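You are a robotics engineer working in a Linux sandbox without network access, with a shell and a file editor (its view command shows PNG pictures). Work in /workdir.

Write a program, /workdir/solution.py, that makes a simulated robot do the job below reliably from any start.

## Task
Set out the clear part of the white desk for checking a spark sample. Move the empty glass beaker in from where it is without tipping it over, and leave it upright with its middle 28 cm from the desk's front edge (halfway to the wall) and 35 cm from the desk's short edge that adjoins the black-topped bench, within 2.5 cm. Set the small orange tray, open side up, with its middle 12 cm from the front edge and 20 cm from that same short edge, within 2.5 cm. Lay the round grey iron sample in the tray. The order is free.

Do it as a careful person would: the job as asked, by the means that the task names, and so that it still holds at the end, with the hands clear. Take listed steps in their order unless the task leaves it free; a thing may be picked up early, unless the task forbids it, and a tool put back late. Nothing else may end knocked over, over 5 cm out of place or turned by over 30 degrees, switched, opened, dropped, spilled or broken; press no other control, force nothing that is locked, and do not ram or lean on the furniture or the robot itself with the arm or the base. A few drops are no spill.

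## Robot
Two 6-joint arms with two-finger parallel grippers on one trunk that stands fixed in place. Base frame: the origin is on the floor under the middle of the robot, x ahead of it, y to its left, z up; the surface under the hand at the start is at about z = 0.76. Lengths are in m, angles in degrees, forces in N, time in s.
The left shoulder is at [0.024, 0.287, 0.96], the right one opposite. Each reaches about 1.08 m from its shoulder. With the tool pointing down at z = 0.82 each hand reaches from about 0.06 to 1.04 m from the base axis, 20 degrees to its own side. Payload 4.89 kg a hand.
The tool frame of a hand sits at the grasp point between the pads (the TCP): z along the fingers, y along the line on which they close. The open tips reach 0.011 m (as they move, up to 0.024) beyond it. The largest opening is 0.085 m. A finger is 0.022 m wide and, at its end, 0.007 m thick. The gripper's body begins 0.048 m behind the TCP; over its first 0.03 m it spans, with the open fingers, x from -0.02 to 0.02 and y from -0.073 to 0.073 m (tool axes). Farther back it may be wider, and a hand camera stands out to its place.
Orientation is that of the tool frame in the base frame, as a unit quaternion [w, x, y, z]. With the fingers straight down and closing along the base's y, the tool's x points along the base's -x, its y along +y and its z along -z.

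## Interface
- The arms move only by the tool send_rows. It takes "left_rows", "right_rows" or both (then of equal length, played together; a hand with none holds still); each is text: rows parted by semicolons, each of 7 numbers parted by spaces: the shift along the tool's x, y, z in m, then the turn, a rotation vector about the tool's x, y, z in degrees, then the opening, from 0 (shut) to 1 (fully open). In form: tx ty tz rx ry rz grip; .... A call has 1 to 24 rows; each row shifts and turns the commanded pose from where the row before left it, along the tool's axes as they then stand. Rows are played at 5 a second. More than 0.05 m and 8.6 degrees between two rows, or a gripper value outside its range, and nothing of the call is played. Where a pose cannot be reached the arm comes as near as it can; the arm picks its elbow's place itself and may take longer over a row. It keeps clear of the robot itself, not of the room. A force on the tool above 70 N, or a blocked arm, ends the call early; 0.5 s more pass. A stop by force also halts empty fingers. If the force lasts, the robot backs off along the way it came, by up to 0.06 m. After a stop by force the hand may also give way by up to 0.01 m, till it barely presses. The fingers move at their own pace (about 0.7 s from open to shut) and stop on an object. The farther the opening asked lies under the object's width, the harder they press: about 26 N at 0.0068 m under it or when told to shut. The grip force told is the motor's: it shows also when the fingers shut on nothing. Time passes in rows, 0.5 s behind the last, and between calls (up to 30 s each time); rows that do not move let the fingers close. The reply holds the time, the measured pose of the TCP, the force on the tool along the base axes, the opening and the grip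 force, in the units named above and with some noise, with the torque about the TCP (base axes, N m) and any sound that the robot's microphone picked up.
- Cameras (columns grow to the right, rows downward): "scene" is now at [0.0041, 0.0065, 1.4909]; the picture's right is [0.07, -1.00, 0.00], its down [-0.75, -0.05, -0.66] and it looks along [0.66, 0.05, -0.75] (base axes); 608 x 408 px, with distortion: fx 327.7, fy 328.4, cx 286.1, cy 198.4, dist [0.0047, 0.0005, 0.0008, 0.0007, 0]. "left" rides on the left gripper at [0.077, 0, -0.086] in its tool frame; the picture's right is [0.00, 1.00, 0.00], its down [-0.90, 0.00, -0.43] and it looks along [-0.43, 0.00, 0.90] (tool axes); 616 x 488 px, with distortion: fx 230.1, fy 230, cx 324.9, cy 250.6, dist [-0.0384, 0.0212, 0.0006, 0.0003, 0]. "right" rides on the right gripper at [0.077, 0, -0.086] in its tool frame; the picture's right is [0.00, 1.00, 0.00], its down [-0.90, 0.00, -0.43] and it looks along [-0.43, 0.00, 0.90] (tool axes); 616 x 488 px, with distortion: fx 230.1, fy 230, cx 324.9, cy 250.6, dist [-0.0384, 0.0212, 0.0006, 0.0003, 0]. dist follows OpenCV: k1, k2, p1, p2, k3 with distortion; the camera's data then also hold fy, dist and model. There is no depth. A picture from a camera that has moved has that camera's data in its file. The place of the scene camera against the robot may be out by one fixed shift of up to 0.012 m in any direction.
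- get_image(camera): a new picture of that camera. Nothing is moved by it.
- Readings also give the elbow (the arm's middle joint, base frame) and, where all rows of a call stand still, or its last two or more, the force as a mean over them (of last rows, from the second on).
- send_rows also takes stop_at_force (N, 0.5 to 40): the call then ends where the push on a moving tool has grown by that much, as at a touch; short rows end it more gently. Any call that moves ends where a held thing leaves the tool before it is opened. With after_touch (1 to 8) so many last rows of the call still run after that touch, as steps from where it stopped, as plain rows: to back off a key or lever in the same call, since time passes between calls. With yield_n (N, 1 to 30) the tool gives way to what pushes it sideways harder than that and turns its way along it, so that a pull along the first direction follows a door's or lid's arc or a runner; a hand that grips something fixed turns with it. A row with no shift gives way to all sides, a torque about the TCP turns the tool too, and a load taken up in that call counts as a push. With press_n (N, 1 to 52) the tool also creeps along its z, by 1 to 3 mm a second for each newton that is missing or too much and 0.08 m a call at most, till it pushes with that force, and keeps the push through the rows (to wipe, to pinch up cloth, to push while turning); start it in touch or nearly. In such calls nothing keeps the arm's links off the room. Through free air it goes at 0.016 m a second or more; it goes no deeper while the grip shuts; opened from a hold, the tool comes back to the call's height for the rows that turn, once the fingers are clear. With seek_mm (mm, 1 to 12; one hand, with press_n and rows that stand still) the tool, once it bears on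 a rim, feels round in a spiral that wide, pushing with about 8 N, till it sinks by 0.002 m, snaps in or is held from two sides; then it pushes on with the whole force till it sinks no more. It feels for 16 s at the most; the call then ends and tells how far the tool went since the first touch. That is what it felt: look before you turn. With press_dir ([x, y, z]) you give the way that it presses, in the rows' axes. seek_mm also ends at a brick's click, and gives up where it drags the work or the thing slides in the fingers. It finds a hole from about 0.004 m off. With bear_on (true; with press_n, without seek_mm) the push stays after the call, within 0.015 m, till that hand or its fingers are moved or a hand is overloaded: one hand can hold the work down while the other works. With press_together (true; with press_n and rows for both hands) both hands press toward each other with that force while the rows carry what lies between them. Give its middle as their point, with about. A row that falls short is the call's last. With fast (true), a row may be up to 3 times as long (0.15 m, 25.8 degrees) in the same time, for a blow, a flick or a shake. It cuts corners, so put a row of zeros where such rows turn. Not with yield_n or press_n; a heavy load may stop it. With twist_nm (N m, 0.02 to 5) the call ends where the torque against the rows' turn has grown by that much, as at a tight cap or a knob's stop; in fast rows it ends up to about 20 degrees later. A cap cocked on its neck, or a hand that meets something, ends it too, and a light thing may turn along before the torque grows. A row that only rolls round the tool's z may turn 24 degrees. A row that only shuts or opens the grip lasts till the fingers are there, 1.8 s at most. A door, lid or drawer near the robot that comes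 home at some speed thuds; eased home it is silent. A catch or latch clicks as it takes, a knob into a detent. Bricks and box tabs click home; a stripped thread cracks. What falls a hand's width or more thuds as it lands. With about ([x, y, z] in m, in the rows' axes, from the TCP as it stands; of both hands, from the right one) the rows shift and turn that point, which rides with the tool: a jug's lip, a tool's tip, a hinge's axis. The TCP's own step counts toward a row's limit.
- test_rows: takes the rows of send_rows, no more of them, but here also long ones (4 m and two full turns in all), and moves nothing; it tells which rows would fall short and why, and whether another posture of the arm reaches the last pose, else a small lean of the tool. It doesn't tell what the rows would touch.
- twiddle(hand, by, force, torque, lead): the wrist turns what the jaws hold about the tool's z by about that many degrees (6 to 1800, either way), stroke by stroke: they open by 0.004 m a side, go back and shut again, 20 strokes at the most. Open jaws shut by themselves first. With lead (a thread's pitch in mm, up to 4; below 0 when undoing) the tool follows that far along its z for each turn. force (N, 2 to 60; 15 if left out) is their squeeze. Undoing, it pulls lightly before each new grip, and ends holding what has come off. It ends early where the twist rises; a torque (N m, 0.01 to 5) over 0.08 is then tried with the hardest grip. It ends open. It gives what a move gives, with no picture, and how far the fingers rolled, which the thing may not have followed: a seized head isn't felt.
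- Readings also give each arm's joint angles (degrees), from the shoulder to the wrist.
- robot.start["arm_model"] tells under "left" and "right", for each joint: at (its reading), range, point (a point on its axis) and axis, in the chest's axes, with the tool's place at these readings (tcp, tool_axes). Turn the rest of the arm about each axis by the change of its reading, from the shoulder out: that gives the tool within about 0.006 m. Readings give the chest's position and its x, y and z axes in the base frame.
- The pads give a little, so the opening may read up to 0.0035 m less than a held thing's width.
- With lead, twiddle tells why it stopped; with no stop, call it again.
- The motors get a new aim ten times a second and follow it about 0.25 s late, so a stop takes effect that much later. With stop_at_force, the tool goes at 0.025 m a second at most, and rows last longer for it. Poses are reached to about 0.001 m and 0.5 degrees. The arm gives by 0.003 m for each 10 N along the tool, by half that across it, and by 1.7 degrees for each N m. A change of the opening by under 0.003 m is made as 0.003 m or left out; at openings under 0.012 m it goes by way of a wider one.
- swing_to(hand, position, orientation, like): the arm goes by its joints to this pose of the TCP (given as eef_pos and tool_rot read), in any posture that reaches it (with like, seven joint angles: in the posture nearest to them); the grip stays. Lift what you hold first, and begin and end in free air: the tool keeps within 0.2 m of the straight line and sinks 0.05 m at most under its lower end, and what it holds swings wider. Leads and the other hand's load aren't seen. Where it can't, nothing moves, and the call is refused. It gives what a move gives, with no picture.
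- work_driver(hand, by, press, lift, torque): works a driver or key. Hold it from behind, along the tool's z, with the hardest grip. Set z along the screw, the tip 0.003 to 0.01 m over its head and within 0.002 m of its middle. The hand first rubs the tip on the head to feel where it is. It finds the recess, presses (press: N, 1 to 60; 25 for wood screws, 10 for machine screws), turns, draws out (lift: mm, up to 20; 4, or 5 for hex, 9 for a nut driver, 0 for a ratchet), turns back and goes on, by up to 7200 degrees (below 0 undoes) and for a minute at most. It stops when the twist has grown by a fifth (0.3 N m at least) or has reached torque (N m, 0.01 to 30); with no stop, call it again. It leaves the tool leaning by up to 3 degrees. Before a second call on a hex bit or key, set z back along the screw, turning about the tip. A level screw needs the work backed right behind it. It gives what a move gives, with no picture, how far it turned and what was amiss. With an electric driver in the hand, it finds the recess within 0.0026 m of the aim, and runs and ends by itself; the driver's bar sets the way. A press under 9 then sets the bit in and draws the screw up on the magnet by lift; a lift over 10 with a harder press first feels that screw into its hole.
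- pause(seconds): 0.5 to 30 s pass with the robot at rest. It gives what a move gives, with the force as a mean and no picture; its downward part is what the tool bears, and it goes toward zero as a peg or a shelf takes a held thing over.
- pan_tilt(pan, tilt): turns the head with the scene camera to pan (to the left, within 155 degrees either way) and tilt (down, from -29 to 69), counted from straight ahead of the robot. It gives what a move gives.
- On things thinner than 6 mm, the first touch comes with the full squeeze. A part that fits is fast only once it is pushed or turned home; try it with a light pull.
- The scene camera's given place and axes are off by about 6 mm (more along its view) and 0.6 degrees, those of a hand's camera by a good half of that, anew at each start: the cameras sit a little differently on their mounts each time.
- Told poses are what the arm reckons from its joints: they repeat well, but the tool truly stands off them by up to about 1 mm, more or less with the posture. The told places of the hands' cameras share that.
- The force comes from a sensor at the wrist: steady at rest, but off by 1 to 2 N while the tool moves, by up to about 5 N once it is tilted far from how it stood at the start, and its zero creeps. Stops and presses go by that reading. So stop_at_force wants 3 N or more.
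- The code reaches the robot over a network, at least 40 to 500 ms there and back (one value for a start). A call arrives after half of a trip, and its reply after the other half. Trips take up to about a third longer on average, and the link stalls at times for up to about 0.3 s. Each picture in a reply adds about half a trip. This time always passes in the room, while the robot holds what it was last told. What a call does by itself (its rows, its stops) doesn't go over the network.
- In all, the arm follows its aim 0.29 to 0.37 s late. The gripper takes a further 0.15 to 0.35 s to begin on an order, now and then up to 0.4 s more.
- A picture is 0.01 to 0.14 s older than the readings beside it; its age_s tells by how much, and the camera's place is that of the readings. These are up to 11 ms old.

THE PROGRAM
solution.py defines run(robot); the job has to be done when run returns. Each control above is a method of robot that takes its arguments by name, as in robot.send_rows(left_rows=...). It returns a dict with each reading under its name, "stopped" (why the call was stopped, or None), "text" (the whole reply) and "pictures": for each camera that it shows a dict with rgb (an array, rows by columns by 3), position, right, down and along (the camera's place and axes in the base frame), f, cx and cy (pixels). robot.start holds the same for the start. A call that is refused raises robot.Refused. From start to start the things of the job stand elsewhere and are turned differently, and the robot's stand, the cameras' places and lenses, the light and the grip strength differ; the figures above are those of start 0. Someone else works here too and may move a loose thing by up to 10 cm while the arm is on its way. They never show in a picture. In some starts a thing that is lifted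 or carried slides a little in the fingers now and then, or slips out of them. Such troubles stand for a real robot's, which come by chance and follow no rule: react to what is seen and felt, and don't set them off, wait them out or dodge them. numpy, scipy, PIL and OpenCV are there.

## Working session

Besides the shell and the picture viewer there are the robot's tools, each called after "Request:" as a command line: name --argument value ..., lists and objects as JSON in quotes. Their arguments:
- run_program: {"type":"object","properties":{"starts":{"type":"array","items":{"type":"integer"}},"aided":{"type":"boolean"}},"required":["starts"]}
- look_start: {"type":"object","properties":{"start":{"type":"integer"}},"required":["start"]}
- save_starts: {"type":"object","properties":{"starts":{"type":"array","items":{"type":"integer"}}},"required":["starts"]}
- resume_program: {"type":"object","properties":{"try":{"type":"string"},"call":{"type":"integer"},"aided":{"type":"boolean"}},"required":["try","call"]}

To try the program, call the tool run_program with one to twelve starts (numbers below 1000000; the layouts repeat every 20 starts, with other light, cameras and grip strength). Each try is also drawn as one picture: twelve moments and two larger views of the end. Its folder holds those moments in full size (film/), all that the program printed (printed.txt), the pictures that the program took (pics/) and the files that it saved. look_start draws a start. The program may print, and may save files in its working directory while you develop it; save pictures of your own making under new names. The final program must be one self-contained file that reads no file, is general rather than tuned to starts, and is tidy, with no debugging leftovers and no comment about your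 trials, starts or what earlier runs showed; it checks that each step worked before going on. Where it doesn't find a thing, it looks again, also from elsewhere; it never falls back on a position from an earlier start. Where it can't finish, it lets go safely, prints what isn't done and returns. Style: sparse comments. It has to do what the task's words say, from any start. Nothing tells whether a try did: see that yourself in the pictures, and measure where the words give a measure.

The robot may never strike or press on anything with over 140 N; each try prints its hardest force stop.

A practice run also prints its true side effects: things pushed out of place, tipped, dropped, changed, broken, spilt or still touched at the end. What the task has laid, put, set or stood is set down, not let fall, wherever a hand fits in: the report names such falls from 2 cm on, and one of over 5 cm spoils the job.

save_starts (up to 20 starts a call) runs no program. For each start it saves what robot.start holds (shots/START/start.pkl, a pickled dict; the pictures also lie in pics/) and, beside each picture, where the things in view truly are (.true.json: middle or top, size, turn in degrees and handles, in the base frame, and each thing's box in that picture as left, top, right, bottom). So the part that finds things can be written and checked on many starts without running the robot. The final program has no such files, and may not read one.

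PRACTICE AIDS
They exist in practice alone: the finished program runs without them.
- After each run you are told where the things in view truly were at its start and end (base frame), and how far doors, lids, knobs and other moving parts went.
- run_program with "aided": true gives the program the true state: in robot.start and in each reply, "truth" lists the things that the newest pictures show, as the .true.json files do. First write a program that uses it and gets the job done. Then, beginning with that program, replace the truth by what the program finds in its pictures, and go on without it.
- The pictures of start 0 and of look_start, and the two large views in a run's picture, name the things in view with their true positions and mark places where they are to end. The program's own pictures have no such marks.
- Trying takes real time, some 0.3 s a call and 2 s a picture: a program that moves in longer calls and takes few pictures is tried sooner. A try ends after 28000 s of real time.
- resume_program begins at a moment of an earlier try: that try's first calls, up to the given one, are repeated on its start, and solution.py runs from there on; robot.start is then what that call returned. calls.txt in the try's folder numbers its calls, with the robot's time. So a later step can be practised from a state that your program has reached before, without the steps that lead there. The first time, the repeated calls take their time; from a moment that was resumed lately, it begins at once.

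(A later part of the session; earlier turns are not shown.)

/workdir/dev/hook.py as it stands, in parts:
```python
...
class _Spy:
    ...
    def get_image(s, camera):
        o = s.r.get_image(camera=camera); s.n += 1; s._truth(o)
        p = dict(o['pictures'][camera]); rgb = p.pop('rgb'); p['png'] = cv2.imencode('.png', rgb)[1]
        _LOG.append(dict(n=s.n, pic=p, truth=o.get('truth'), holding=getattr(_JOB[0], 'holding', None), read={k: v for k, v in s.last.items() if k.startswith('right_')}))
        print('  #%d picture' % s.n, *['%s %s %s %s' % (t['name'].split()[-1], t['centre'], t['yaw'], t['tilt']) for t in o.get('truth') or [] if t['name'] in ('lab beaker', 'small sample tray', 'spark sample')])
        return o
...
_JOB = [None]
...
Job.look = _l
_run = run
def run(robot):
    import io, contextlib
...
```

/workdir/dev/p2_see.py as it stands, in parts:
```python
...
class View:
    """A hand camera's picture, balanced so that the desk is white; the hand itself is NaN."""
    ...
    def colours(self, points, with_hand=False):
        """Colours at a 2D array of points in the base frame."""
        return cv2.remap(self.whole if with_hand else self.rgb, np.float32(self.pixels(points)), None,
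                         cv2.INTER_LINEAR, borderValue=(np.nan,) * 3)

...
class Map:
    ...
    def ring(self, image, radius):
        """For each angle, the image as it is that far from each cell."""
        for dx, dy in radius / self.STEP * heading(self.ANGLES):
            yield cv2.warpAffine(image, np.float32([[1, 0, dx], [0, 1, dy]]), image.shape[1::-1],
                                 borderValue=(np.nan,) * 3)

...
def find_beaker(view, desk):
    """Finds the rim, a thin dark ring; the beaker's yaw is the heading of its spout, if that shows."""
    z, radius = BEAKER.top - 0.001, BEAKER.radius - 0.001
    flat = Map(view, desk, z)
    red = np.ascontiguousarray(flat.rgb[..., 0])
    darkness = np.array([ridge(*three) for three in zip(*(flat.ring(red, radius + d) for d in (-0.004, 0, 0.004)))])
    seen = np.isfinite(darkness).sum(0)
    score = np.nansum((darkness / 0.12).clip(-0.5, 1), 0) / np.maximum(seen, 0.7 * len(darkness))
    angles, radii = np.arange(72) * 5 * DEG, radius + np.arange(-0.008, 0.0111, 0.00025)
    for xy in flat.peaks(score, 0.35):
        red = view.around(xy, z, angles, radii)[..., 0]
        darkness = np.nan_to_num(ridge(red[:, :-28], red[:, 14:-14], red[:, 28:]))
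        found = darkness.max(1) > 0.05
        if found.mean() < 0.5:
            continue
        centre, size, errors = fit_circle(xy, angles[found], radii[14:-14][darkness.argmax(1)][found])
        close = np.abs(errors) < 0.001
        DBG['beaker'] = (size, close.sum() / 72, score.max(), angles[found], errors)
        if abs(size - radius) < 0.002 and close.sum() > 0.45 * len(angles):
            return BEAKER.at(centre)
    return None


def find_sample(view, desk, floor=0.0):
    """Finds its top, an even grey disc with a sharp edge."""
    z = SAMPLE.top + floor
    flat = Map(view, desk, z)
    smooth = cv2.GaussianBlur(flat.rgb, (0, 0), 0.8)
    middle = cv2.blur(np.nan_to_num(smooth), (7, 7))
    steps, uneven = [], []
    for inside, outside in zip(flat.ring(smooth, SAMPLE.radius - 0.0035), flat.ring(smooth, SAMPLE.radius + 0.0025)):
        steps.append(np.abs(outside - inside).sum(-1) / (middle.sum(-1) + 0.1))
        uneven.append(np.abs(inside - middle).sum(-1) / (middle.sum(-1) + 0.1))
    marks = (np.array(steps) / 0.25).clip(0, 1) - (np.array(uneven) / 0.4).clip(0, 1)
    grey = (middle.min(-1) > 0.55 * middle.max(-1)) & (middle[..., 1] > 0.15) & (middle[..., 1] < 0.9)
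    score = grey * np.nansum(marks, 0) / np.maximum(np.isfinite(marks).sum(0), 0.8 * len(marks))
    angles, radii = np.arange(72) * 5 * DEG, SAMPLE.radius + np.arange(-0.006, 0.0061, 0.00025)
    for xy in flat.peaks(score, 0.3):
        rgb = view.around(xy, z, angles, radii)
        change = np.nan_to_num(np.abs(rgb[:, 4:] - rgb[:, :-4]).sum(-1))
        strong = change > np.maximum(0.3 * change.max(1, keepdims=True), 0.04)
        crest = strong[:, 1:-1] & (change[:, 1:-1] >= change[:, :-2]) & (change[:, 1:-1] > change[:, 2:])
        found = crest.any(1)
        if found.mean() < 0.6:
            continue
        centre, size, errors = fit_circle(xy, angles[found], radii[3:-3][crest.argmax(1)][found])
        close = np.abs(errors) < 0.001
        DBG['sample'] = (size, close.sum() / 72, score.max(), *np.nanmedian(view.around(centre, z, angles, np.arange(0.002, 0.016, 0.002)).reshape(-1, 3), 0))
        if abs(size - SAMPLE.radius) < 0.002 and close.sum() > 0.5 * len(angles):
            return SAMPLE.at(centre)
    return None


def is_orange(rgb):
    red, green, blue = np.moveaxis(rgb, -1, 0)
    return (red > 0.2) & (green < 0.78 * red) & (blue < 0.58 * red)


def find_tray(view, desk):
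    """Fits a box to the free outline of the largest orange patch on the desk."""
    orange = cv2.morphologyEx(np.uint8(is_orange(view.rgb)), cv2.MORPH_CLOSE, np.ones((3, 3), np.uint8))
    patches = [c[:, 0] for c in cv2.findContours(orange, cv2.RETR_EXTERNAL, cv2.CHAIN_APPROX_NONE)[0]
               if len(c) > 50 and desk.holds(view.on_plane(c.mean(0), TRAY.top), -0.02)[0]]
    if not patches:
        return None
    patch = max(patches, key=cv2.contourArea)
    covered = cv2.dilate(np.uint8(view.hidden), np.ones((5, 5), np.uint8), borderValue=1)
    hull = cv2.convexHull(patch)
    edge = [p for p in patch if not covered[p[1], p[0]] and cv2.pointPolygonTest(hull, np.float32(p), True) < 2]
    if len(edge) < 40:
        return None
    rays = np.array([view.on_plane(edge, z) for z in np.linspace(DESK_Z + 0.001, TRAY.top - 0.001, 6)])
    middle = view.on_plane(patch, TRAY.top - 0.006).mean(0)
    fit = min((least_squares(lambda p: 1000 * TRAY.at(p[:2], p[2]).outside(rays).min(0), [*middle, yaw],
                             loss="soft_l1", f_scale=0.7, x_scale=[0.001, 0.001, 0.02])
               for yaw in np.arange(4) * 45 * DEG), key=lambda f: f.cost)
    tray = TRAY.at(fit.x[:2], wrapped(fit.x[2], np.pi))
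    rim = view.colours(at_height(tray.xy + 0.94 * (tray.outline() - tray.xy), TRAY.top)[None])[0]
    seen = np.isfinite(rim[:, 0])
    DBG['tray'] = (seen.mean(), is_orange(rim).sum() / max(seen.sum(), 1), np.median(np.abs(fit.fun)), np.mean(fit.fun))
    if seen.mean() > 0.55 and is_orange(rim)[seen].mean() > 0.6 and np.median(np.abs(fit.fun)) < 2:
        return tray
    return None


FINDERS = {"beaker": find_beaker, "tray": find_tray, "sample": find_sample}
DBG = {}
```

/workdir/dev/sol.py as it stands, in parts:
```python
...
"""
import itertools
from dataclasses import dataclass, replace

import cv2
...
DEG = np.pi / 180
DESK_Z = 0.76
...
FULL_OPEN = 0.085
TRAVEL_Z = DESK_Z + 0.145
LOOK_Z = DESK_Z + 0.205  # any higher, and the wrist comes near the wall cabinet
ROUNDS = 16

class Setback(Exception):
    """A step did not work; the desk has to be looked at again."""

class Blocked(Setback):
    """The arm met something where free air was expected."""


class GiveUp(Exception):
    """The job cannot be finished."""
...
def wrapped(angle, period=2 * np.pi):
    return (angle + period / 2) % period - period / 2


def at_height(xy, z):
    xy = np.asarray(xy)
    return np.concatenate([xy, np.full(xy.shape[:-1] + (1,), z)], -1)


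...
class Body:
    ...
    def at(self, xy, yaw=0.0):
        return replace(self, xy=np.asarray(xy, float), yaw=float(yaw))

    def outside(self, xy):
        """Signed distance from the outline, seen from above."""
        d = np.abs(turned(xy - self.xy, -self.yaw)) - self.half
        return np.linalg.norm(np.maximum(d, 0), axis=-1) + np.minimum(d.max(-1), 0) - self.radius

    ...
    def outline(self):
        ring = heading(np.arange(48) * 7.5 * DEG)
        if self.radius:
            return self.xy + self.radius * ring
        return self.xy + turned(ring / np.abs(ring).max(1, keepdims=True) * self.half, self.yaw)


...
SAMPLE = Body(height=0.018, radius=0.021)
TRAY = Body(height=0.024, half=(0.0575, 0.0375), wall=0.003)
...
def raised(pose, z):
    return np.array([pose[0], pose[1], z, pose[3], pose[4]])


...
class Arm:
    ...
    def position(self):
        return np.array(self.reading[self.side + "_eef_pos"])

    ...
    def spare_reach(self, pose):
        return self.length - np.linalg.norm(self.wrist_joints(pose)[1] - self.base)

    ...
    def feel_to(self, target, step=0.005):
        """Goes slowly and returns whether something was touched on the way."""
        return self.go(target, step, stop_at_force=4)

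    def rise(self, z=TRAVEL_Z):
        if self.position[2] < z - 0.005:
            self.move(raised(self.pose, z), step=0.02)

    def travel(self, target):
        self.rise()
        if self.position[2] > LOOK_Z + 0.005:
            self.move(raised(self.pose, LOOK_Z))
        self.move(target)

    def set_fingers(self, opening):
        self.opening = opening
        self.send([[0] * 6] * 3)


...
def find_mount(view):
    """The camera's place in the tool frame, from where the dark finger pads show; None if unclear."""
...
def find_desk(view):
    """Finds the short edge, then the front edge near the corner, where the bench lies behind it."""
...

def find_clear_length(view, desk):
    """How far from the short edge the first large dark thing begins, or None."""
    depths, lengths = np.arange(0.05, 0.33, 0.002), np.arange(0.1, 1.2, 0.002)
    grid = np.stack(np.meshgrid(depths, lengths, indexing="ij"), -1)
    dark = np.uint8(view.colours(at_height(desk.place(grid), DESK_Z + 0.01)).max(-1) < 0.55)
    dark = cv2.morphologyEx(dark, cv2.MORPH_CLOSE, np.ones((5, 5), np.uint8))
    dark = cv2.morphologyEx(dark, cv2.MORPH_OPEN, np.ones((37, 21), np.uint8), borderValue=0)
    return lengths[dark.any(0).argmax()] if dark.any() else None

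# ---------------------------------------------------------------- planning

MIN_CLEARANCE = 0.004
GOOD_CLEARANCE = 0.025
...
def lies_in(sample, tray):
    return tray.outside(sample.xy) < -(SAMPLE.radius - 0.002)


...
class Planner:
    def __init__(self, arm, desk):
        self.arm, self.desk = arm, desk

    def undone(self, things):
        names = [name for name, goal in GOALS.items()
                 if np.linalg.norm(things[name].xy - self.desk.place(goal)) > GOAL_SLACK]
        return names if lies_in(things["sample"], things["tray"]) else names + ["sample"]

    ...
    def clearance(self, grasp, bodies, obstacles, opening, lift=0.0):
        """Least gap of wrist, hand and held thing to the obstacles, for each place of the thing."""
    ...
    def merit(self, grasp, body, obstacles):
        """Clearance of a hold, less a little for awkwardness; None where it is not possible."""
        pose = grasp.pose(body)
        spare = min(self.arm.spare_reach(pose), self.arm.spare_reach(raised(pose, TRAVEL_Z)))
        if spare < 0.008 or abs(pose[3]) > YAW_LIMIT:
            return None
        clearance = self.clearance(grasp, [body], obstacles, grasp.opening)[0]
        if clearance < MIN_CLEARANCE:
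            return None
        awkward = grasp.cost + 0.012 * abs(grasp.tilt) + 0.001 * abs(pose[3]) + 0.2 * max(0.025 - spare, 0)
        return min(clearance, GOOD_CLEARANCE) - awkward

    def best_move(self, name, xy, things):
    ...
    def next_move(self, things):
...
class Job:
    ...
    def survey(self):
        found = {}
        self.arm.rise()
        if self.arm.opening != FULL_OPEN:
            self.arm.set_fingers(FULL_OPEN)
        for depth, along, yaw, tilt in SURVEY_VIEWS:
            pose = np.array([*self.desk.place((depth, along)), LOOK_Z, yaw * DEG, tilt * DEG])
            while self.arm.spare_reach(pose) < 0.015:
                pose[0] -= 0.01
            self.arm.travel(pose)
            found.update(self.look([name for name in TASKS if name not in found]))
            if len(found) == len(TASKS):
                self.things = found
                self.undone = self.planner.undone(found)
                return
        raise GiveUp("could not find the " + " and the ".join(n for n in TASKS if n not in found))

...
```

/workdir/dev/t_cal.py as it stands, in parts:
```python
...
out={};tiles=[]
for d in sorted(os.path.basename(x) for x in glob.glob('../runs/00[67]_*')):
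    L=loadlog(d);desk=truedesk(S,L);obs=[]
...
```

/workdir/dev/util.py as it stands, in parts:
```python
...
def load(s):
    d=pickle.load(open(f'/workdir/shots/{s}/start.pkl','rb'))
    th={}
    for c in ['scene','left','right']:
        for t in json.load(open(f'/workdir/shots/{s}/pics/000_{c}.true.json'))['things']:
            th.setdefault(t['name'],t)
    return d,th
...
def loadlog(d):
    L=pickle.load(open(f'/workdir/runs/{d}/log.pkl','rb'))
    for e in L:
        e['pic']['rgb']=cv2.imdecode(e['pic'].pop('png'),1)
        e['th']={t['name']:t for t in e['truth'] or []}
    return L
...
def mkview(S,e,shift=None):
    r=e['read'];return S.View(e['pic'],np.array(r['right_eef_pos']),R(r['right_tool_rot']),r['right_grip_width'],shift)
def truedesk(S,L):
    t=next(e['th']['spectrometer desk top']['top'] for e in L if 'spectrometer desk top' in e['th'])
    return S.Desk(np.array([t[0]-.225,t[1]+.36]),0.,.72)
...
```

```bash
cd /workdir/dev; python - <<'E'
s=open('p2_see.py').read()
old=s[s.index("    rim = view.colours(at_height(tray.xy + 0.94"):s.index("FINDERS = ")]
new='''    inner = view.colours(at_height(tray.xy + 0.85 * (tray.outline() - tray.xy), TRAY.top)[None])[0]
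    seen = np.isfinite(inner[:, 0])
    DBG['tray'] = (seen.mean(), is_orange(inner).sum() / max(seen.sum(), 1), np.median(np.abs(fit.fun)), np.mean(fit.fun))
    if seen.mean() > 0.55 and is_orange(inner)[seen].mean() > 0.5 and np.median(np.abs(fit.fun)) < 3:
        return tray
    return None


'''
s=s.replace(old,new)
s=s.replace('''def find_sample(view, desk, floor=0.0):
    """Finds its top, an even grey disc with a sharp edge."""
    z = SAMPLE.top + floor
''','''def find_sample(view, desk):
    """Finds its top, an even grey disc with a sharp edge."""
    z = SAMPLE.top
''')
s=s.replace('''"""Finds the rim, a thin dark ring; the beaker's yaw is the heading of its spout, if that shows."""''','''"""Finds its rim, a thin dark ring."""''')
open('p2_see.py','w').write(s)
s=open('p3_plan.py').read()
s=s.replace('''        self.arm, self.desk = arm, desk
''','''        self.arm, self.desk = arm, desk
        self.failed_poses = []
''')
s=s.replace('''        return min(clearance, GOOD_CLEARANCE) - awkward
''','''        failures = sum(np.abs(pose - failed).max() < 0.02 for failed in self.failed_poses)
        return min(clearance, GOOD_CLEARANCE) - awkward - 0.01 * failures
''')
open('p3_plan.py','w').write(s)
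s=open('p0_head.py').read()
s=s.replace('''class Blocked(Setback):''','''class Moved(Setback):
    """A thing was seen at a new place; the plan has to be made again."""


class Blocked(Setback):''')
s=s.replace("import itertools\n","import itertools\nfrom contextlib import suppress\n")
s=s.replace("ROUNDS = 16","ROUNDS = 20")
open('p0_head.py','w').write(s)
E
cat > p4_job.py <<'E'


# ---------------------------------------------------------------- the job

PARK_LEFT = np.array([0.38, 0.44, 1.08, 0, 0])
DESK_VIEWS = [(0.57, 0.02), (0.62, 0.10), (0.52, 0.06), (0.68, 0.02), (0.60, -0.06)]
SURVEY_VIEWS = [(0.15, 0.43, 0, 12), (0.31, 0.45, 0, 15), (0.13, 0.60, 0, 5), (0.14, 0.24, 0, 5),
                (0.33, 0.28, 15, 25), (0.30, 0.58, 0, 15), (0.20, 0.50, -70, 0), (0.20, 0.36, 70, 0)]
TASKS = {"beaker": "the beaker is not at its place", "tray": "the tray is not at its place",
         "sample": "the sample is not in the tray"}


def without_ghost(found, beaker):
    """Leaves out a sample that would stand in the beaker: that is the beaker's bottom."""
    ghost = beaker and "sample" in found and beaker.outside(found["sample"].xy) < SAMPLE.radius - 0.008
    return {name: body for name, body in found.items() if not (ghost and name == "sample")}


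class Job:
    def __init__(self, robot):
        self.robot = robot
        self.arm = Arm(robot, "right", robot.start)
        self.mount = self.desk = self.planner = None
        self.things = {}
        self.held = None
        self.trail = []
        self.undone = list(TASKS)

    def view(self):
        picture = self.robot.get_image(camera=self.arm.side)["pictures"][self.arm.side]
        hand = self.arm.position, self.arm.axes, self.arm.width
        if self.mount is None and not self.held:
            self.mount = find_mount(View(picture, *hand))
        return View(picture, *hand, self.mount)

    def look(self):
        view = self.view()
        names = [name for name in TASKS if not (self.held and self.held.name == name)]
        found = {name: FINDERS[name](view, self.desk) for name in names}
        return {name: body for name, body in found.items() if body}

    def park_left(self):
        left = Arm(self.robot, "left", self.robot.start)
        left.move(raised(PARK_LEFT, max(left.position[2], DESK_Z + 0.23)))
        left.move(PARK_LEFT)

    def measure_desk(self):
        for x, y in DESK_VIEWS:
            self.arm.travel(np.array([x, y, LOOK_Z, 0, 0]))
            rough = find_desk(self.view())
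            if rough is None:
                continue
            # From over the top, the desk's front face cannot be taken for a part of it.
            self.arm.travel(np.array([rough.corner[0] + 0.14, y + 0.05, LOOK_Z, 0, 0]))
            desk = find_desk(self.view())
            if desk and np.linalg.norm(desk.corner - rough.corner) < 0.015:
                break
        else:
            raise GiveUp("could not find the desk's corner")
        for pose in self.survey_poses(desk)[:3]:
            self.arm.travel(pose)
            length = find_clear_length(self.view(), desk)
            if length:
                return replace(desk, clear_length=length)
        return desk

    def survey_poses(self, desk):
        poses = [np.array([*desk.place(view[:2]), LOOK_Z, *np.radians(view[2:])]) for view in SURVEY_VIEWS]
        for pose in poses:
            while self.arm.spare_reach(pose) < 0.015:
                pose[0] -= 0.01
        return poses

    def survey(self, first_view):
        self.arm.rise()
        if self.arm.opening != FULL_OPEN:
            self.arm.set_fingers(FULL_OPEN)
        found = {}
        for pose in np.roll(self.survey_poses(self.desk), -first_view, axis=0):
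            self.arm.travel(pose + (0, 0, 0, 0, 0))
            found.update(self.look())
            found = without_ghost(found, found.get("beaker"))
            if len(found) == len(TASKS):
                self.things = found
                self.undone = self.planner.undone(found)
                return
        raise Lost("could not find the " + " and the ".join(name for name in TASKS if name not in found))

    def sight(self, name=None):
        """Looks whether all stands where it was, and takes the named thing's place anew."""
        found = self.look()
        found = without_ghost(found, found.get("beaker", self.things["beaker"]))
        moved = []
        for other, body in found.items():
            known = self.things[other]
            body = body.at(body.xy, known.yaw + wrapped(body.yaw - known.yaw, np.pi))
            if np.linalg.norm(body.xy - known.xy) > 0.015 or abs(body.yaw - known.yaw) > 12 * DEG:
                moved.append(other)
            if other in moved or other == name:
                self.things[other] = body
        if name and name not in found:
            raise Setback(f"the {name} is not seen under the hand")
        if moved:
            raise Moved(f"the {moved[0]} is not where it was")

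    def check_room(self, move, body):
        obstacles = self.planner.obstacles(move.name, self.things)
        if self.planner.clearance(move.grasp, [body], obstacles, move.grasp.opening)[0] < MIN_CLEARANCE / 2:
            raise Moved(f"there is no room for the fingers at the {move.name}")

    def check_hold(self):
        if not -0.009 < self.arm.width - self.held.grasp.width < 0.005:
            raise Setback(f"the {self.held.name} is not properly in the fingers")

    def pick(self, move):
        """Takes hold of the thing and returns the route for it."""
        name, grasp, arm = move.name, move.grasp, self.arm
        arm.travel(raised(grasp.pose(self.things[name]), TRAVEL_Z))
        self.sight(name)
        arm.opening = grasp.opening
        arm.move(raised(grasp.pose(self.things[name]), self.things[name].top + 0.04), step=0.015)
        self.sight(name)
        self.check_room(move, self.things[name])
        route = self.planner.route(move, self.things)
        if route is None:
            raise Moved(f"there is no free way for the {name}")
        pose = grasp.pose(self.things[name])
        self.planner.failed_poses.append(pose)
        arm.move(raised(pose, arm.position[2]), step=0.01)
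        if arm.feel_to(pose):
            raise Setback(f"the fingers touched something on the way down to the {name}")
        self.sight()
        self.held, self.trail = move, []
        arm.set_fingers(max(grasp.width - 0.012, 0))
        self.check_hold()
        self.planner.failed_poses.pop()
        return route

    def carry(self, lift, places):
        for place in [self.things[self.held.name], *places]:
            pose = self.held.grasp.pose(place) + (0, 0, lift, 0, 0)
            self.arm.move(pose, step=0.014 if self.trail else 0.008)
            self.trail.append(pose)
            self.check_hold()
        self.things[self.held.name] = places[-1]

    def lower(self):
        """Goes down until the held thing bears; returns how far above the desk that is."""
        standing = DESK_Z + self.held.grasp.height
        below = raised(self.arm.pose, standing - 0.006)
        self.arm.feel_to(below, step=0.0025)
        if self.arm.position[2] > standing + 0.008:
            self.arm.feel_to(below, step=0.0025)  # a true touch stops it again at once
        return self.arm.position[2] - standing

    def set_down(self):
        move, end = self.held, self.held.end
        into_tray = move.name == "sample" and lies_in(end, self.things["tray"])
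        self.sight("tray" if into_tray else None)
        if into_tray:
            end = end.at(self.things["tray"].xy, end.yaw)
            self.arm.move(raised(move.grasp.pose(end), self.arm.position[2]), step=0.005)
        self.check_room(move, end)
        self.check_hold()
        if self.lower() > 0.018 and into_tray:
            raise Setback("the sample met the tray's rim")
        self.let_go()

    def let_go(self):
        self.arm.set_fingers(self.held.grasp.opening)
        self.held = None
        self.arm.move(raised(self.arm.pose, max(self.arm.position[2] + 0.02, TRAVEL_Z)), step=0.012)

    def put_back(self):
        """Frees the hand; what it still holds goes back the way it came and is set down."""
        def loaded():
            return self.trail and (self.arm.opening == 0 or self.arm.width > self.arm.opening + 0.003)

        with suppress(Setback):
            for pose in reversed(self.trail):
                if loaded():
                    self.arm.move(pose, step=0.014)
        with suppress(Setback):
            if loaded():
                self.lower()
        self.let_go()

    def work(self):
        self.park_left()
        self.desk = self.measure_desk()
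        self.planner = Planner(self.arm, self.desk)
        setbacks = []
        for _ in range(ROUNDS):
            try:
                if self.held:
                    self.put_back()
                    self.things = {}
                if not (self.things and self.planner.undone(self.things)):
                    self.survey(first_view=len(setbacks) // 3)
                    if not self.undone:
                        return
                self.carry(*self.pick(self.planner.next_move(self.things)))
                self.set_down()
                self.things = {}
            except Setback as setback:
                print(f"Trying again: {setback}.")
                setbacks.append(type(setback))
                if max(setbacks.count(Blocked), setbacks.count(Lost)) > 2:
                    raise GiveUp(setback) from setback
                if not isinstance(setback, Moved):
                    self.things = {}
        raise GiveUp("too many tries")


def run(robot):
    job = Job(robot)
    try:
        job.work()
        print("Done: beaker and tray stand at their places and the sample lies in the tray.")
    except (GiveUp, Setback, robot.Refused) as trouble:
        with suppress(Setback, robot.Refused):
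            if job.held:
                job.put_back()
            job.arm.rise()
        print(f"Not finished ({trouble}): " + "; ".join(TASKS[name] for name in job.undone) + ".")
E
python - <<'E'
s=open('/workdir/dev/p0_head.py').read()
s=s.replace('''class Blocked(Setback):''','''class Lost(Setback):
    """A thing was not seen from any of the survey's views."""


class Blocked(Setback):''')
open('/workdir/dev/p0_head.py','w').write(s)
s=open('/workdir/dev/p4_job.py').read()
s=s.replace("self.arm.travel(pose + (0, 0, 0, 0, 0))","self.arm.travel(pose)")
open('/workdir/dev/p4_job.py','w').write(s)
s=open('/workdir/dev/hook.py').read()
s=s.replace("holding=getattr(_JOB[0], 'holding', None)","holding=_JOB[0].held and _JOB[0].held.name")
s=s.replace("_run = run\n","""_md = Job.measure_desk
def _m(self):
    d = _md(self)
    print('DESK', d.corner.round(4), round(d.yaw / DEG, 2), round(d.clear_length, 3), 'mount', None if self.mount is None else ((self.mount - (.077, 0, -.086)) * 1e3).round(1))
    return d
Job.measure_desk = _m
_run = run
""")
open('/workdir/dev/hook.py','w').write(s)
E
cat > mk.sh <<'E'
cd /workdir/dev; cat p0_head.py p1_hand.py p2_see.py p2b_desk.py p3_plan.py p4_job.py > sol.py
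E
sh mk.sh; python t_all.py '00[67]_*'
cat > z4.py <<'E'
from util import *
import sol as S
src=open('sol.py').read()
for d in sorted(os.path.basename(x) for x in glob.glob('../runs/00[67]_*')):
    L=loadlog(d);desk=truedesk(S,L);m=S.find_mount(mkview(S,L[0]));v=mkview(S,L[2],m)
    r=[]
    for th in [.25,.3,.35,.4,.45,.5,.55,.6,.65,.7,.75,.8,.85]:
        g=dict(S.__dict__);exec(src[src.index('def find_clear_length'):src.index('# ---------------------------------------------------------------- planning')].replace('0.55',str(th)),g)
        x=g['find_clear_length'](v,desk);r.append(x and round(float(x),3))
    print(d,r)
E
python z4.py
```

```text
beaker ok 54 err mean 1.7 max 4.8
tray ok 108 err mean 1.9 max 5.8
sample ok 123 err mean 1.8 max 6.8
   006_start0 40 FALSE 0.155 z0.906  [0.021 0.528 0.493 0.685 0.662 0.685]
   006_start0 45 FALSE 0.157 z0.823  [0.02  0.542 0.488 0.746 0.722 0.744]
   006_start1 57 miss 1.000 z0.786  [0.02  0.222 0.395]
   007_start4 56 miss 1.000 z0.786  [0.019 0.333 0.415]
   007_start7 49 miss 1.000 z0.786  [0.017 0.458 0.326]
   007_start9 49 miss 1.000 z0.785  [0.019 0.389 0.39 ]
006_start0 [None, None, None, None, 0.714, 0.714, 0.712, 0.712, 0.71, 0.71, 0.708, 0.708, 0.706]
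006_start1 [None, None, None, 0.71, 0.708, 0.708, 0.706, 0.706, 0.706, 0.704, 0.704, 0.702, 0.562]
007_start13 [None, None, None, None, None, 0.71, 0.708, 0.708, 0.708, 0.706, 0.706, 0.706, 0.704]
007_start17 [None, None, None, 0.712, 0.71, 0.71, 0.708, 0.708, 0.708, 0.708, 0.706, 0.704, 0.702]
007_start2 [None, None, None, None, 0.708, 0.708, 0.708, 0.706, 0.706, 0.706, 0.706, 0.704, 0.702]
007_start3 [None, None, None, None, 0.712, 0.71, 0.71, 0.71, 0.708, 0.708, 0.708, 0.706, 0.706]
007_start4 [None, None, None, None, None, None, 0.708, 0.706, 0.706, 0.704, 0.704, 0.704, 0.702]
007_start5 [None, None, None, None, None, 0.71, 0.71, 0.708, 0.708, 0.708, 0.706, 0.706, 0.704]
007_start7 [None, None, None, 0.714, 0.712, 0.712, 0.71, 0.71, 0.71, 0.708, 0.708, 0.706, 0.706]
007_start9 [None, None, None, 0.726, 0.714, 0.712, 0.712, 0.708, 0.708, 0.706, 0.706, 0.576, 0.39]
```

```bash
cd /workdir/dev; sed -i 's/max(-1) < 0.55)/max(-1) < 0.65)/' p2b_desk.py; cat > mkdev.sh <<'E'
cd /workdir/dev; sh mk.sh; cat sol.py hook.py > ../solution.py; python -m pyflakes sol.py 2>/dev/null
E
sh mkdev.sh; grep -n "0.65" sol.py; cat ../tab.py
```

```text
133:                  ((0.65 * DESK_DEPTH, end + 0.04), (1, 2), 0.35)]  # screen behind it
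521:    dark = np.uint8(view.colours(at_height(desk.place(grid), DESK_Z + 0.01)).max(-1) < 0.65)
import json,pickle,sys
for s in map(int,sys.argv[1:]):
    d=pickle.load(open(f'shots/{s}/start.pkl','rb'))
    th={}
    for c in ['scene','left','right']:
        for t in json.load(open(f'shots/{s}/pics/000_{c}.true.json'))['things']:
            th.setdefault(t['name'],t)
    print('==',s,d['left_eef_pos'],d['right_eef_pos'],d['head pan, tilt'],d['chest position'], d['left_tool_rot'])
    for n,t in th.items():
        print('   ',n,t.get('centre',t.get('top')),t.get('size'),t.get('yaw'),t.get('tilt'),t.get('foot_top_z'))
```

Request:
run_program --starts '[6,8,10,11,12,14]' --aided true

```text
start 6: the program ran to its end; ended at 158 s after 72 calls; force stops 0; side effects: none; picture: runs/008_start6/film.png
truly, at the start (base frame, m): lab beaker middle [0.689, -0.279, 0.807], turned 51.0 degrees; spectrometer desk top top [0.77, -0.06, 0.76], turned -90.0 degrees; small sample tray middle [0.908, -0.192, 0.772], turned -90.0 degrees; spark sample middle [0.722, -0.074, 0.769], turned -27.0 degrees; bench cloth middle [0.563, 0.518, 0.901], its own corners [[0.45, 0.607, 0.901], [0.471, 0.411, 0.901], [0.669, 0.432, 0.901], [0.647, 0.628, 0.901]], 100% lying open; keyboard middle [0.71, -0.64, 0.773], turned -87.0 degrees
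truly, at the end (base frame, m): lab beaker middle [0.817, -0.057, 0.807], turned 51.0 degrees; spectrometer desk top top [0.77, -0.06, 0.76], turned -90.0 degrees; small sample tray middle [0.661, 0.096, 0.772], turned -90.0 degrees; spark sample middle [0.661, 0.096, 0.773], turned 28.0 degrees; bench cloth middle [0.563, 0.518, 0.901], its own corners [[0.45, 0.607, 0.901], [0.471, 0.411, 0.901], [0.669, 0.432, 0.901], [0.647, 0.628, 0.901]], 100% lying open; microscope lamp knob middle [0.529, 0.81, 0.94], turned to 0.0 degrees (shut 0.0, open 120.0)
truly, parts that move: microscope lamp knob turns from 0 (shut) to 120 (open) degrees: 0 at the start, 0 to 0 on the way, 0 at the end
Trying again: the sample is not where it was.
Done: beaker and tray stand at their places and the sample lies in the tray.

start 8: the program ran to its end; ended at 152 s after 65 calls; force stops 0; side effects: none; picture: runs/008_start8/film.png
truly, at the start (base frame, m): lab beaker middle [0.56, -0.27, 0.807], turned 51.0 degrees; spectrometer desk top top [0.72, -0.01, 0.76], turned -90.0 degrees; small sample tray middle [0.908, -0.135, 0.772], turned -90.0 degrees; spark sample middle [0.585, -0.101, 0.769], turned -96.0 degrees
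truly, at the end (base frame, m): lab beaker middle [0.772, -0.003, 0.807], turned 51.0 degrees; spectrometer desk top top [0.72, -0.01, 0.76], turned -90.0 degrees; small sample tray middle [0.611, 0.148, 0.772], turned -90.0 degrees; spark sample middle [0.613, 0.147, 0.773], turned -96.0 degrees; bench cloth middle [0.513, 0.568, 0.901], its own corners [[0.4, 0.657, 0.901], [0.421, 0.461, 0.901], [0.619, 0.482, 0.901], [0.597, 0.678, 0.901]], 100% lying open
Done: beaker and tray stand at their places and the sample lies in the tray.

start 10: the program ran to its end; ended at 152 s after 69 calls; force stops 0; side effects: none; picture: runs/008_start10/film.png
truly, at the start (base frame, m): lab beaker middle [0.663, -0.233, 0.807], turned -59.0 degrees; spectrometer desk top top [0.72, -0.01, 0.76], turned -90.0 degrees; small sample tray middle [0.848, -0.188, 0.772], turned -90.0 degrees; spark sample middle [0.548, 0.018, 0.769], turned -15.0 degrees; keyboard middle [0.66, -0.59, 0.773], turned -87.0 degrees; bench cloth middle [0.513, 0.568, 0.901], its own corners [[0.4, 0.657, 0.901], [0.422, 0.461, 0.901], [0.619, 0.482, 0.901], [0.597, 0.678, 0.901]], 100% lying open
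truly, at the end (base frame, m): lab beaker middle [0.77, 0.001, 0.807], turned -58.0 degrees; spectrometer desk top top [0.72, -0.01, 0.76], turned -90.0 degrees; small sample tray middle [0.61, 0.15, 0.772], turned -90.0 degrees; spark sample middle [0.611, 0.15, 0.773], turned -20.0 degrees; bench cloth middle [0.513, 0.568, 0.901], its own corners [[0.4, 0.657, 0.901], [0.422, 0.461, 0.901], [0.619, 0.482, 0.901], [0.597, 0.678, 0.901]], 100% lying open
Trying again: the sample is not where it was.
Done: beaker and tray stand at their places and the sample lies in the tray.

start 11: the program ran to its end; ended at 133 s after 68 calls; force stops 0; side effects: none; picture: runs/008_start11/film.png
truly, at the start (base frame, m): lab beaker middle [0.673, -0.073, 0.807], turned -11.0 degrees; spectrometer desk top top [0.72, -0.01, 0.76], turned -90.0 degrees; small sample tray middle [0.539, -0.2, 0.772], turned -90.0 degrees; spark sample middle [0.709, -0.174, 0.769], turned 57.0 degrees; bench cloth middle [0.513, 0.568, 0.901], its own corners [[0.4, 0.657, 0.901], [0.421, 0.461, 0.901], [0.619, 0.482, 0.901], [0.597, 0.678, 0.901]], 100% lying open; keyboard middle [0.66, -0.59, 0.773], turned -87.0 degrees
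truly, at the end (base frame, m): lab beaker middle [0.769, 0.002, 0.807], turned -11.0 degrees; spectrometer desk top top [0.72, -0.01, 0.76], turned -90.0 degrees; small sample tray middle [0.611, 0.149, 0.772], turned -90.0 degrees; spark sample middle [0.611, 0.148, 0.773], turned 61.0 degrees; bench cloth middle [0.513, 0.568, 0.901], its own corners [[0.4, 0.657, 0.901], [0.421, 0.461, 0.901], [0.619, 0.482, 0.901], [0.597, 0.678, 0.901]], 100% lying open; metallurgical microscope power switch middle [0.485, 0.75, 0.941], turned to -0.0 degrees (shut 0.0, open 24.0); metallurgical microscope photo button middle [0.484, 0.798, 0.946], slid to -0.0 (shut 0.0, open 0.004)
truly, parts that move: focus knob turns from 0 (shut) to 270 (open) degrees: 0 at the start, 0 to 0 on the way, 0 at the end; metallurgical microscope power switch turns from 0 (shut) to 24 (open) degrees: -0 at the start, -0 to -0 on the way, -0 at the end; metallurgical microscope photo button slides from 0 (shut) to 4 (open) mm: -0 at the start, -0 to -0 on the way, -0 at the end; microscope lamp knob turns from 0 (shut) to 120 (open) degrees: 0 at the start, 0 to 0 on the way, 0 at the end
Done: beaker and tray stand at their places and the sample lies in the tray.

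start 12: the program ran to its end; ended at 130 s after 65 calls; force stops 0; side effects: none; picture: runs/008_start12/film.png
truly, at the start (base frame, m): lab beaker middle [0.606, -0.275, 0.807], turned -76.0 degrees; spectrometer desk top top [0.67, -0.01, 0.76], turned -90.0 degrees; small sample tray middle [0.8, -0.259, 0.772], turned -90.0 degrees; spark sample middle [0.602, -0.101, 0.769], turned 121.0 degrees; keyboard middle [0.61, -0.59, 0.773], turned -87.0 degrees
truly, at the end (base frame, m): lab beaker middle [0.717, -0.006, 0.807], turned -72.0 degrees; spectrometer desk top top [0.67, -0.01, 0.76], turned -90.0 degrees; small sample tray middle [0.562, 0.146, 0.772], turned -90.0 degrees; spark sample middle [0.562, 0.146, 0.773], turned 121.0 degrees; bench cloth middle [0.463, 0.568, 0.901], its own corners [[0.35, 0.657, 0.901], [0.371, 0.461, 0.901], [0.569, 0.482, 0.901], [0.547, 0.678, 0.901]], 100% lying open; focus knob middle [0.51, 0.71, 0.948], turned to 0.0 degrees (shut 0.0, open 270.0)
truly, parts that move: focus knob turns from 0 (shut) to 270 (open) degrees: 0 at the start, 0 to 0 on the way, 0 at the end
Done: beaker and tray stand at their places and the sample lies in the tray.

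start 14: the program ran to its end; ended at 147 s after 71 calls; force stops 0; side effects: none; picture: runs/008_start14/film.png
truly, at the start (base frame, m): lab beaker middle [0.595, -0.151, 0.807], turned -171.0 degrees; spectrometer desk top top [0.72, -0.01, 0.76], turned -90.0 degrees; small sample tray middle [0.789, -0.212, 0.772], turned -90.0 degrees; spark sample middle [0.743, 0.085, 0.769], turned 23.0 degrees; bench cloth middle [0.513, 0.568, 0.901], its own corners [[0.4, 0.657, 0.901], [0.422, 0.461, 0.901], [0.619, 0.482, 0.901], [0.597, 0.678, 0.901]], 100% lying open
truly, at the end (base frame, m): lab beaker middle [0.772, -0.002, 0.807], turned -171.0 degrees; spectrometer desk top top [0.72, -0.01, 0.76], turned -90.0 degrees; small sample tray middle [0.609, 0.149, 0.772], turned -90.0 degrees; spark sample middle [0.611, 0.149, 0.773], turned 24.0 degrees; bench cloth middle [0.513, 0.568, 0.901], its own corners [[0.4, 0.657, 0.901], [0.422, 0.461, 0.901], [0.619, 0.482, 0.901], [0.597, 0.678, 0.901]], 100% lying open; metallurgical microscope photo button middle [0.485, 0.798, 0.946], slid to -0.0 (shut 0.0, open 0.004)
truly, parts that move: metallurgical microscope photo button slides from 0 (shut) to 4 (open) mm: -0 at the start, -0 to -0 on the way, -0 at the end
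Trying again: the tray is not seen under the hand.
Done: beaker and tray stand at their places and the sample lies in the tray.
```

View /workdir/runs/008_start6/film.png

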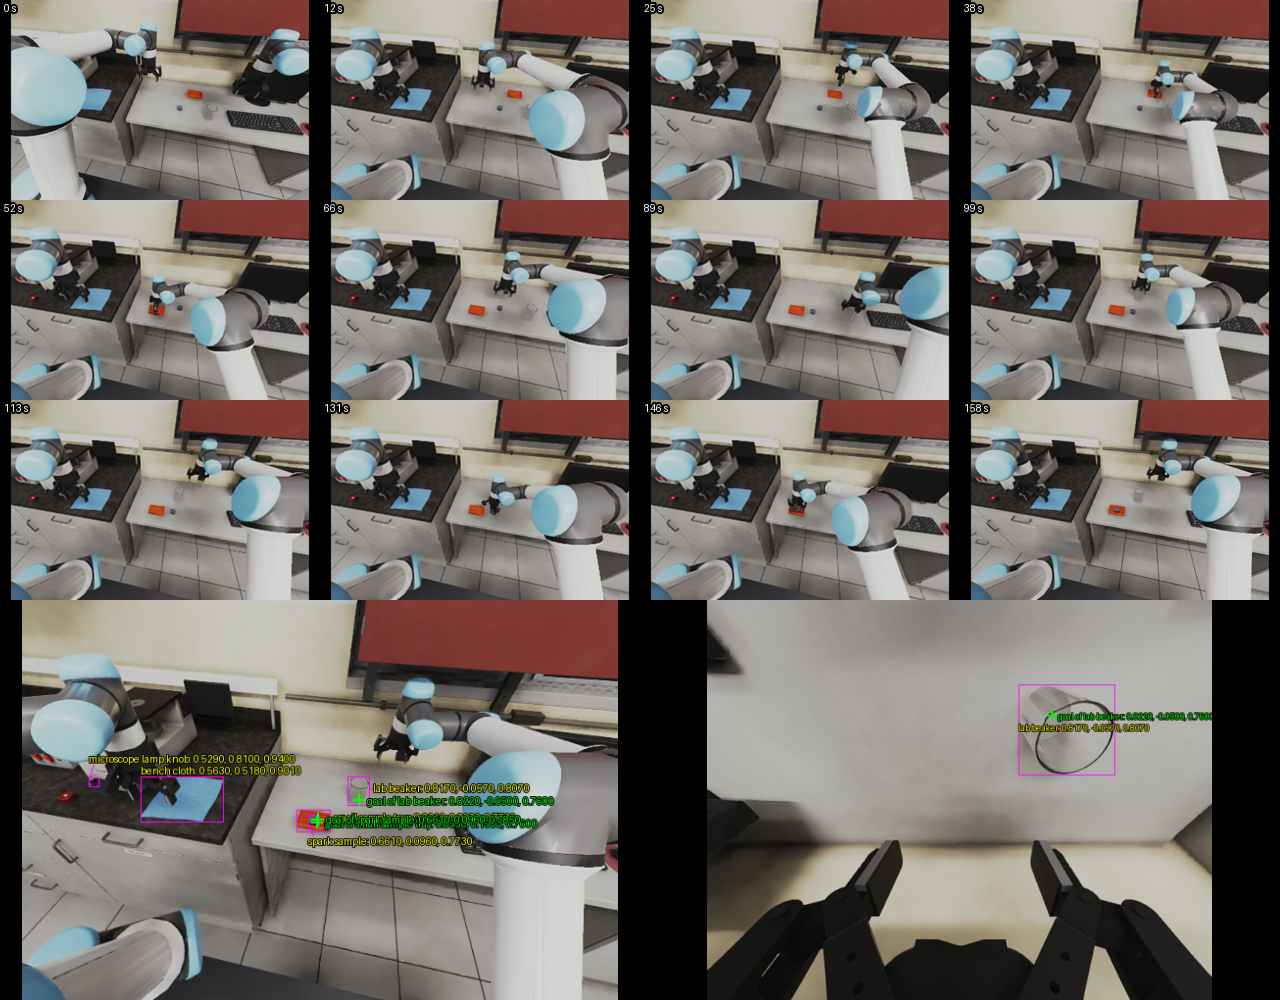

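```bash
cd /workdir; grep -h "DESK\|MOVE" runs/008_*/trace.txt; python - <<'E'
import json
print([t for t in json.load(open('/workdir/shots/0/pics/000_scene.true.json'))['things'] if 'desk' in t['name']])
print({k:v for k,v in json.load(open('/workdir/shots/0/pics/000_scene.true.json')).items() if k!='things'})
E
```

```text
DESK [0.4918 0.351 ] -0.16 0.704 mount [-3.6 -3.8 -1.2]
MOVE beaker from [ 0.662 -0.232] to [0.771 0.   ] yaw 0->0 tilt 0 w 0.071 merit 0.0225 cpu 3.4
MOVE tray from [ 0.845 -0.189] to [0.611 0.151] yaw 90->90 tilt 0 w 0.075 merit 0.0209 cpu 1.1
MOVE sample from [0.548 0.019] to [0.611 0.153] yaw 0->0 tilt 0 w 0.042 merit 0.0076 cpu 0.7
MOVE sample from [ 0.541 -0.077] to [0.611 0.153] yaw 0->0 tilt 0 w 0.042 merit 0.0076 cpu 0.7
DESK [0.4906 0.3489] 0.36 0.708 mount [-1.5 -1.6 -2. ]
MOVE beaker from [ 0.677 -0.073] to [0.773 0.001] yaw 0->0 tilt 0 w 0.071 merit 0.0225 cpu 3.4
MOVE tray from [ 0.54  -0.201] to [0.612 0.15 ] yaw 90->90 tilt 0 w 0.075 merit 0.0209 cpu 0.8
MOVE sample from [ 0.71  -0.174] to [0.612 0.15 ] yaw 0->1 tilt 0 w 0.042 merit 0.0076 cpu 0.7
DESK [0.4401 0.3448] 0.29 0.704 mount [-0.6  0.6  0.7]
MOVE tray from [ 0.801 -0.262] to [0.561 0.145] yaw -90->-90 tilt 0 w 0.075 merit 0.0209 cpu 4.0
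MOVE beaker from [ 0.606 -0.278] to [ 0.722 -0.004] yaw 0->0 tilt 0 w 0.071 merit 0.0225 cpu 1.6
MOVE sample from [ 0.602 -0.103] to [0.562 0.145] yaw 0->0 tilt 0 w 0.042 merit 0.0076 cpu 0.7
DESK [0.4892 0.3484] 0.0 0.706 mount [-0.2 -2.5 -7.2]
MOVE tray from [ 0.79  -0.213] to [0.609 0.148] yaw -89->-90 tilt 0 w 0.075 merit 0.0209 cpu 3.3
MOVE tray from [ 0.852 -0.279] to [0.609 0.148] yaw -91->-90 tilt 0 w 0.075 merit 0.0170 cpu 3.5
MOVE sample from [0.741 0.084] to [0.609 0.15 ] yaw 0->0 tilt 0 w 0.042 merit 0.0076 cpu 1.7
MOVE beaker from [ 0.592 -0.152] to [ 0.769 -0.002] yaw 0->0 tilt 0 w 0.071 merit 0.0225 cpu 0.1
DESK [0.5406 0.2964] -0.23 0.706 mount [ 2.2  4.5 -0.6]
MOVE tray from [ 0.906 -0.193] to [0.66  0.096] yaw 90->90 tilt 0 w 0.075 merit 0.0209 cpu 3.4
MOVE sample from [ 0.721 -0.076] to [0.662 0.095] yaw 0->-0 tilt 0 w 0.042 merit 0.0076 cpu 1.5
MOVE beaker from [ 0.689 -0.28 ] to [ 0.819 -0.055] yaw 0->0 tilt 0 w 0.071 merit 0.0225 cpu 2.2
MOVE sample from [ 0.674 -0.025] to [0.662 0.094] yaw -60->-0 tilt 0 w 0.042 merit 0.0063 cpu 1.0
DESK [0.491  0.3478] 0.16 0.706 mount [ 4.7 -1.1 -3.8]
MOVE tray from [ 0.909 -0.136] to [0.612 0.148] yaw 89->90 tilt 0 w 0.075 merit 0.0185 cpu 4.0
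MOVE beaker from [ 0.561 -0.269] to [ 0.772 -0.001] yaw 0->0 tilt 0 w 0.071 merit 0.0225 cpu 1.5
MOVE sample from [ 0.585 -0.102] to [0.611 0.148] yaw 0->0 tilt 0 w 0.042 merit 0.0076 cpu 0.7
[{'name': 'spectrometer desk top', 'top': [0.72, -0.01, 0.76], 'size': [0.52, 0.36], 'yaw': -90.0}]
{'time_s': 0.0}
```

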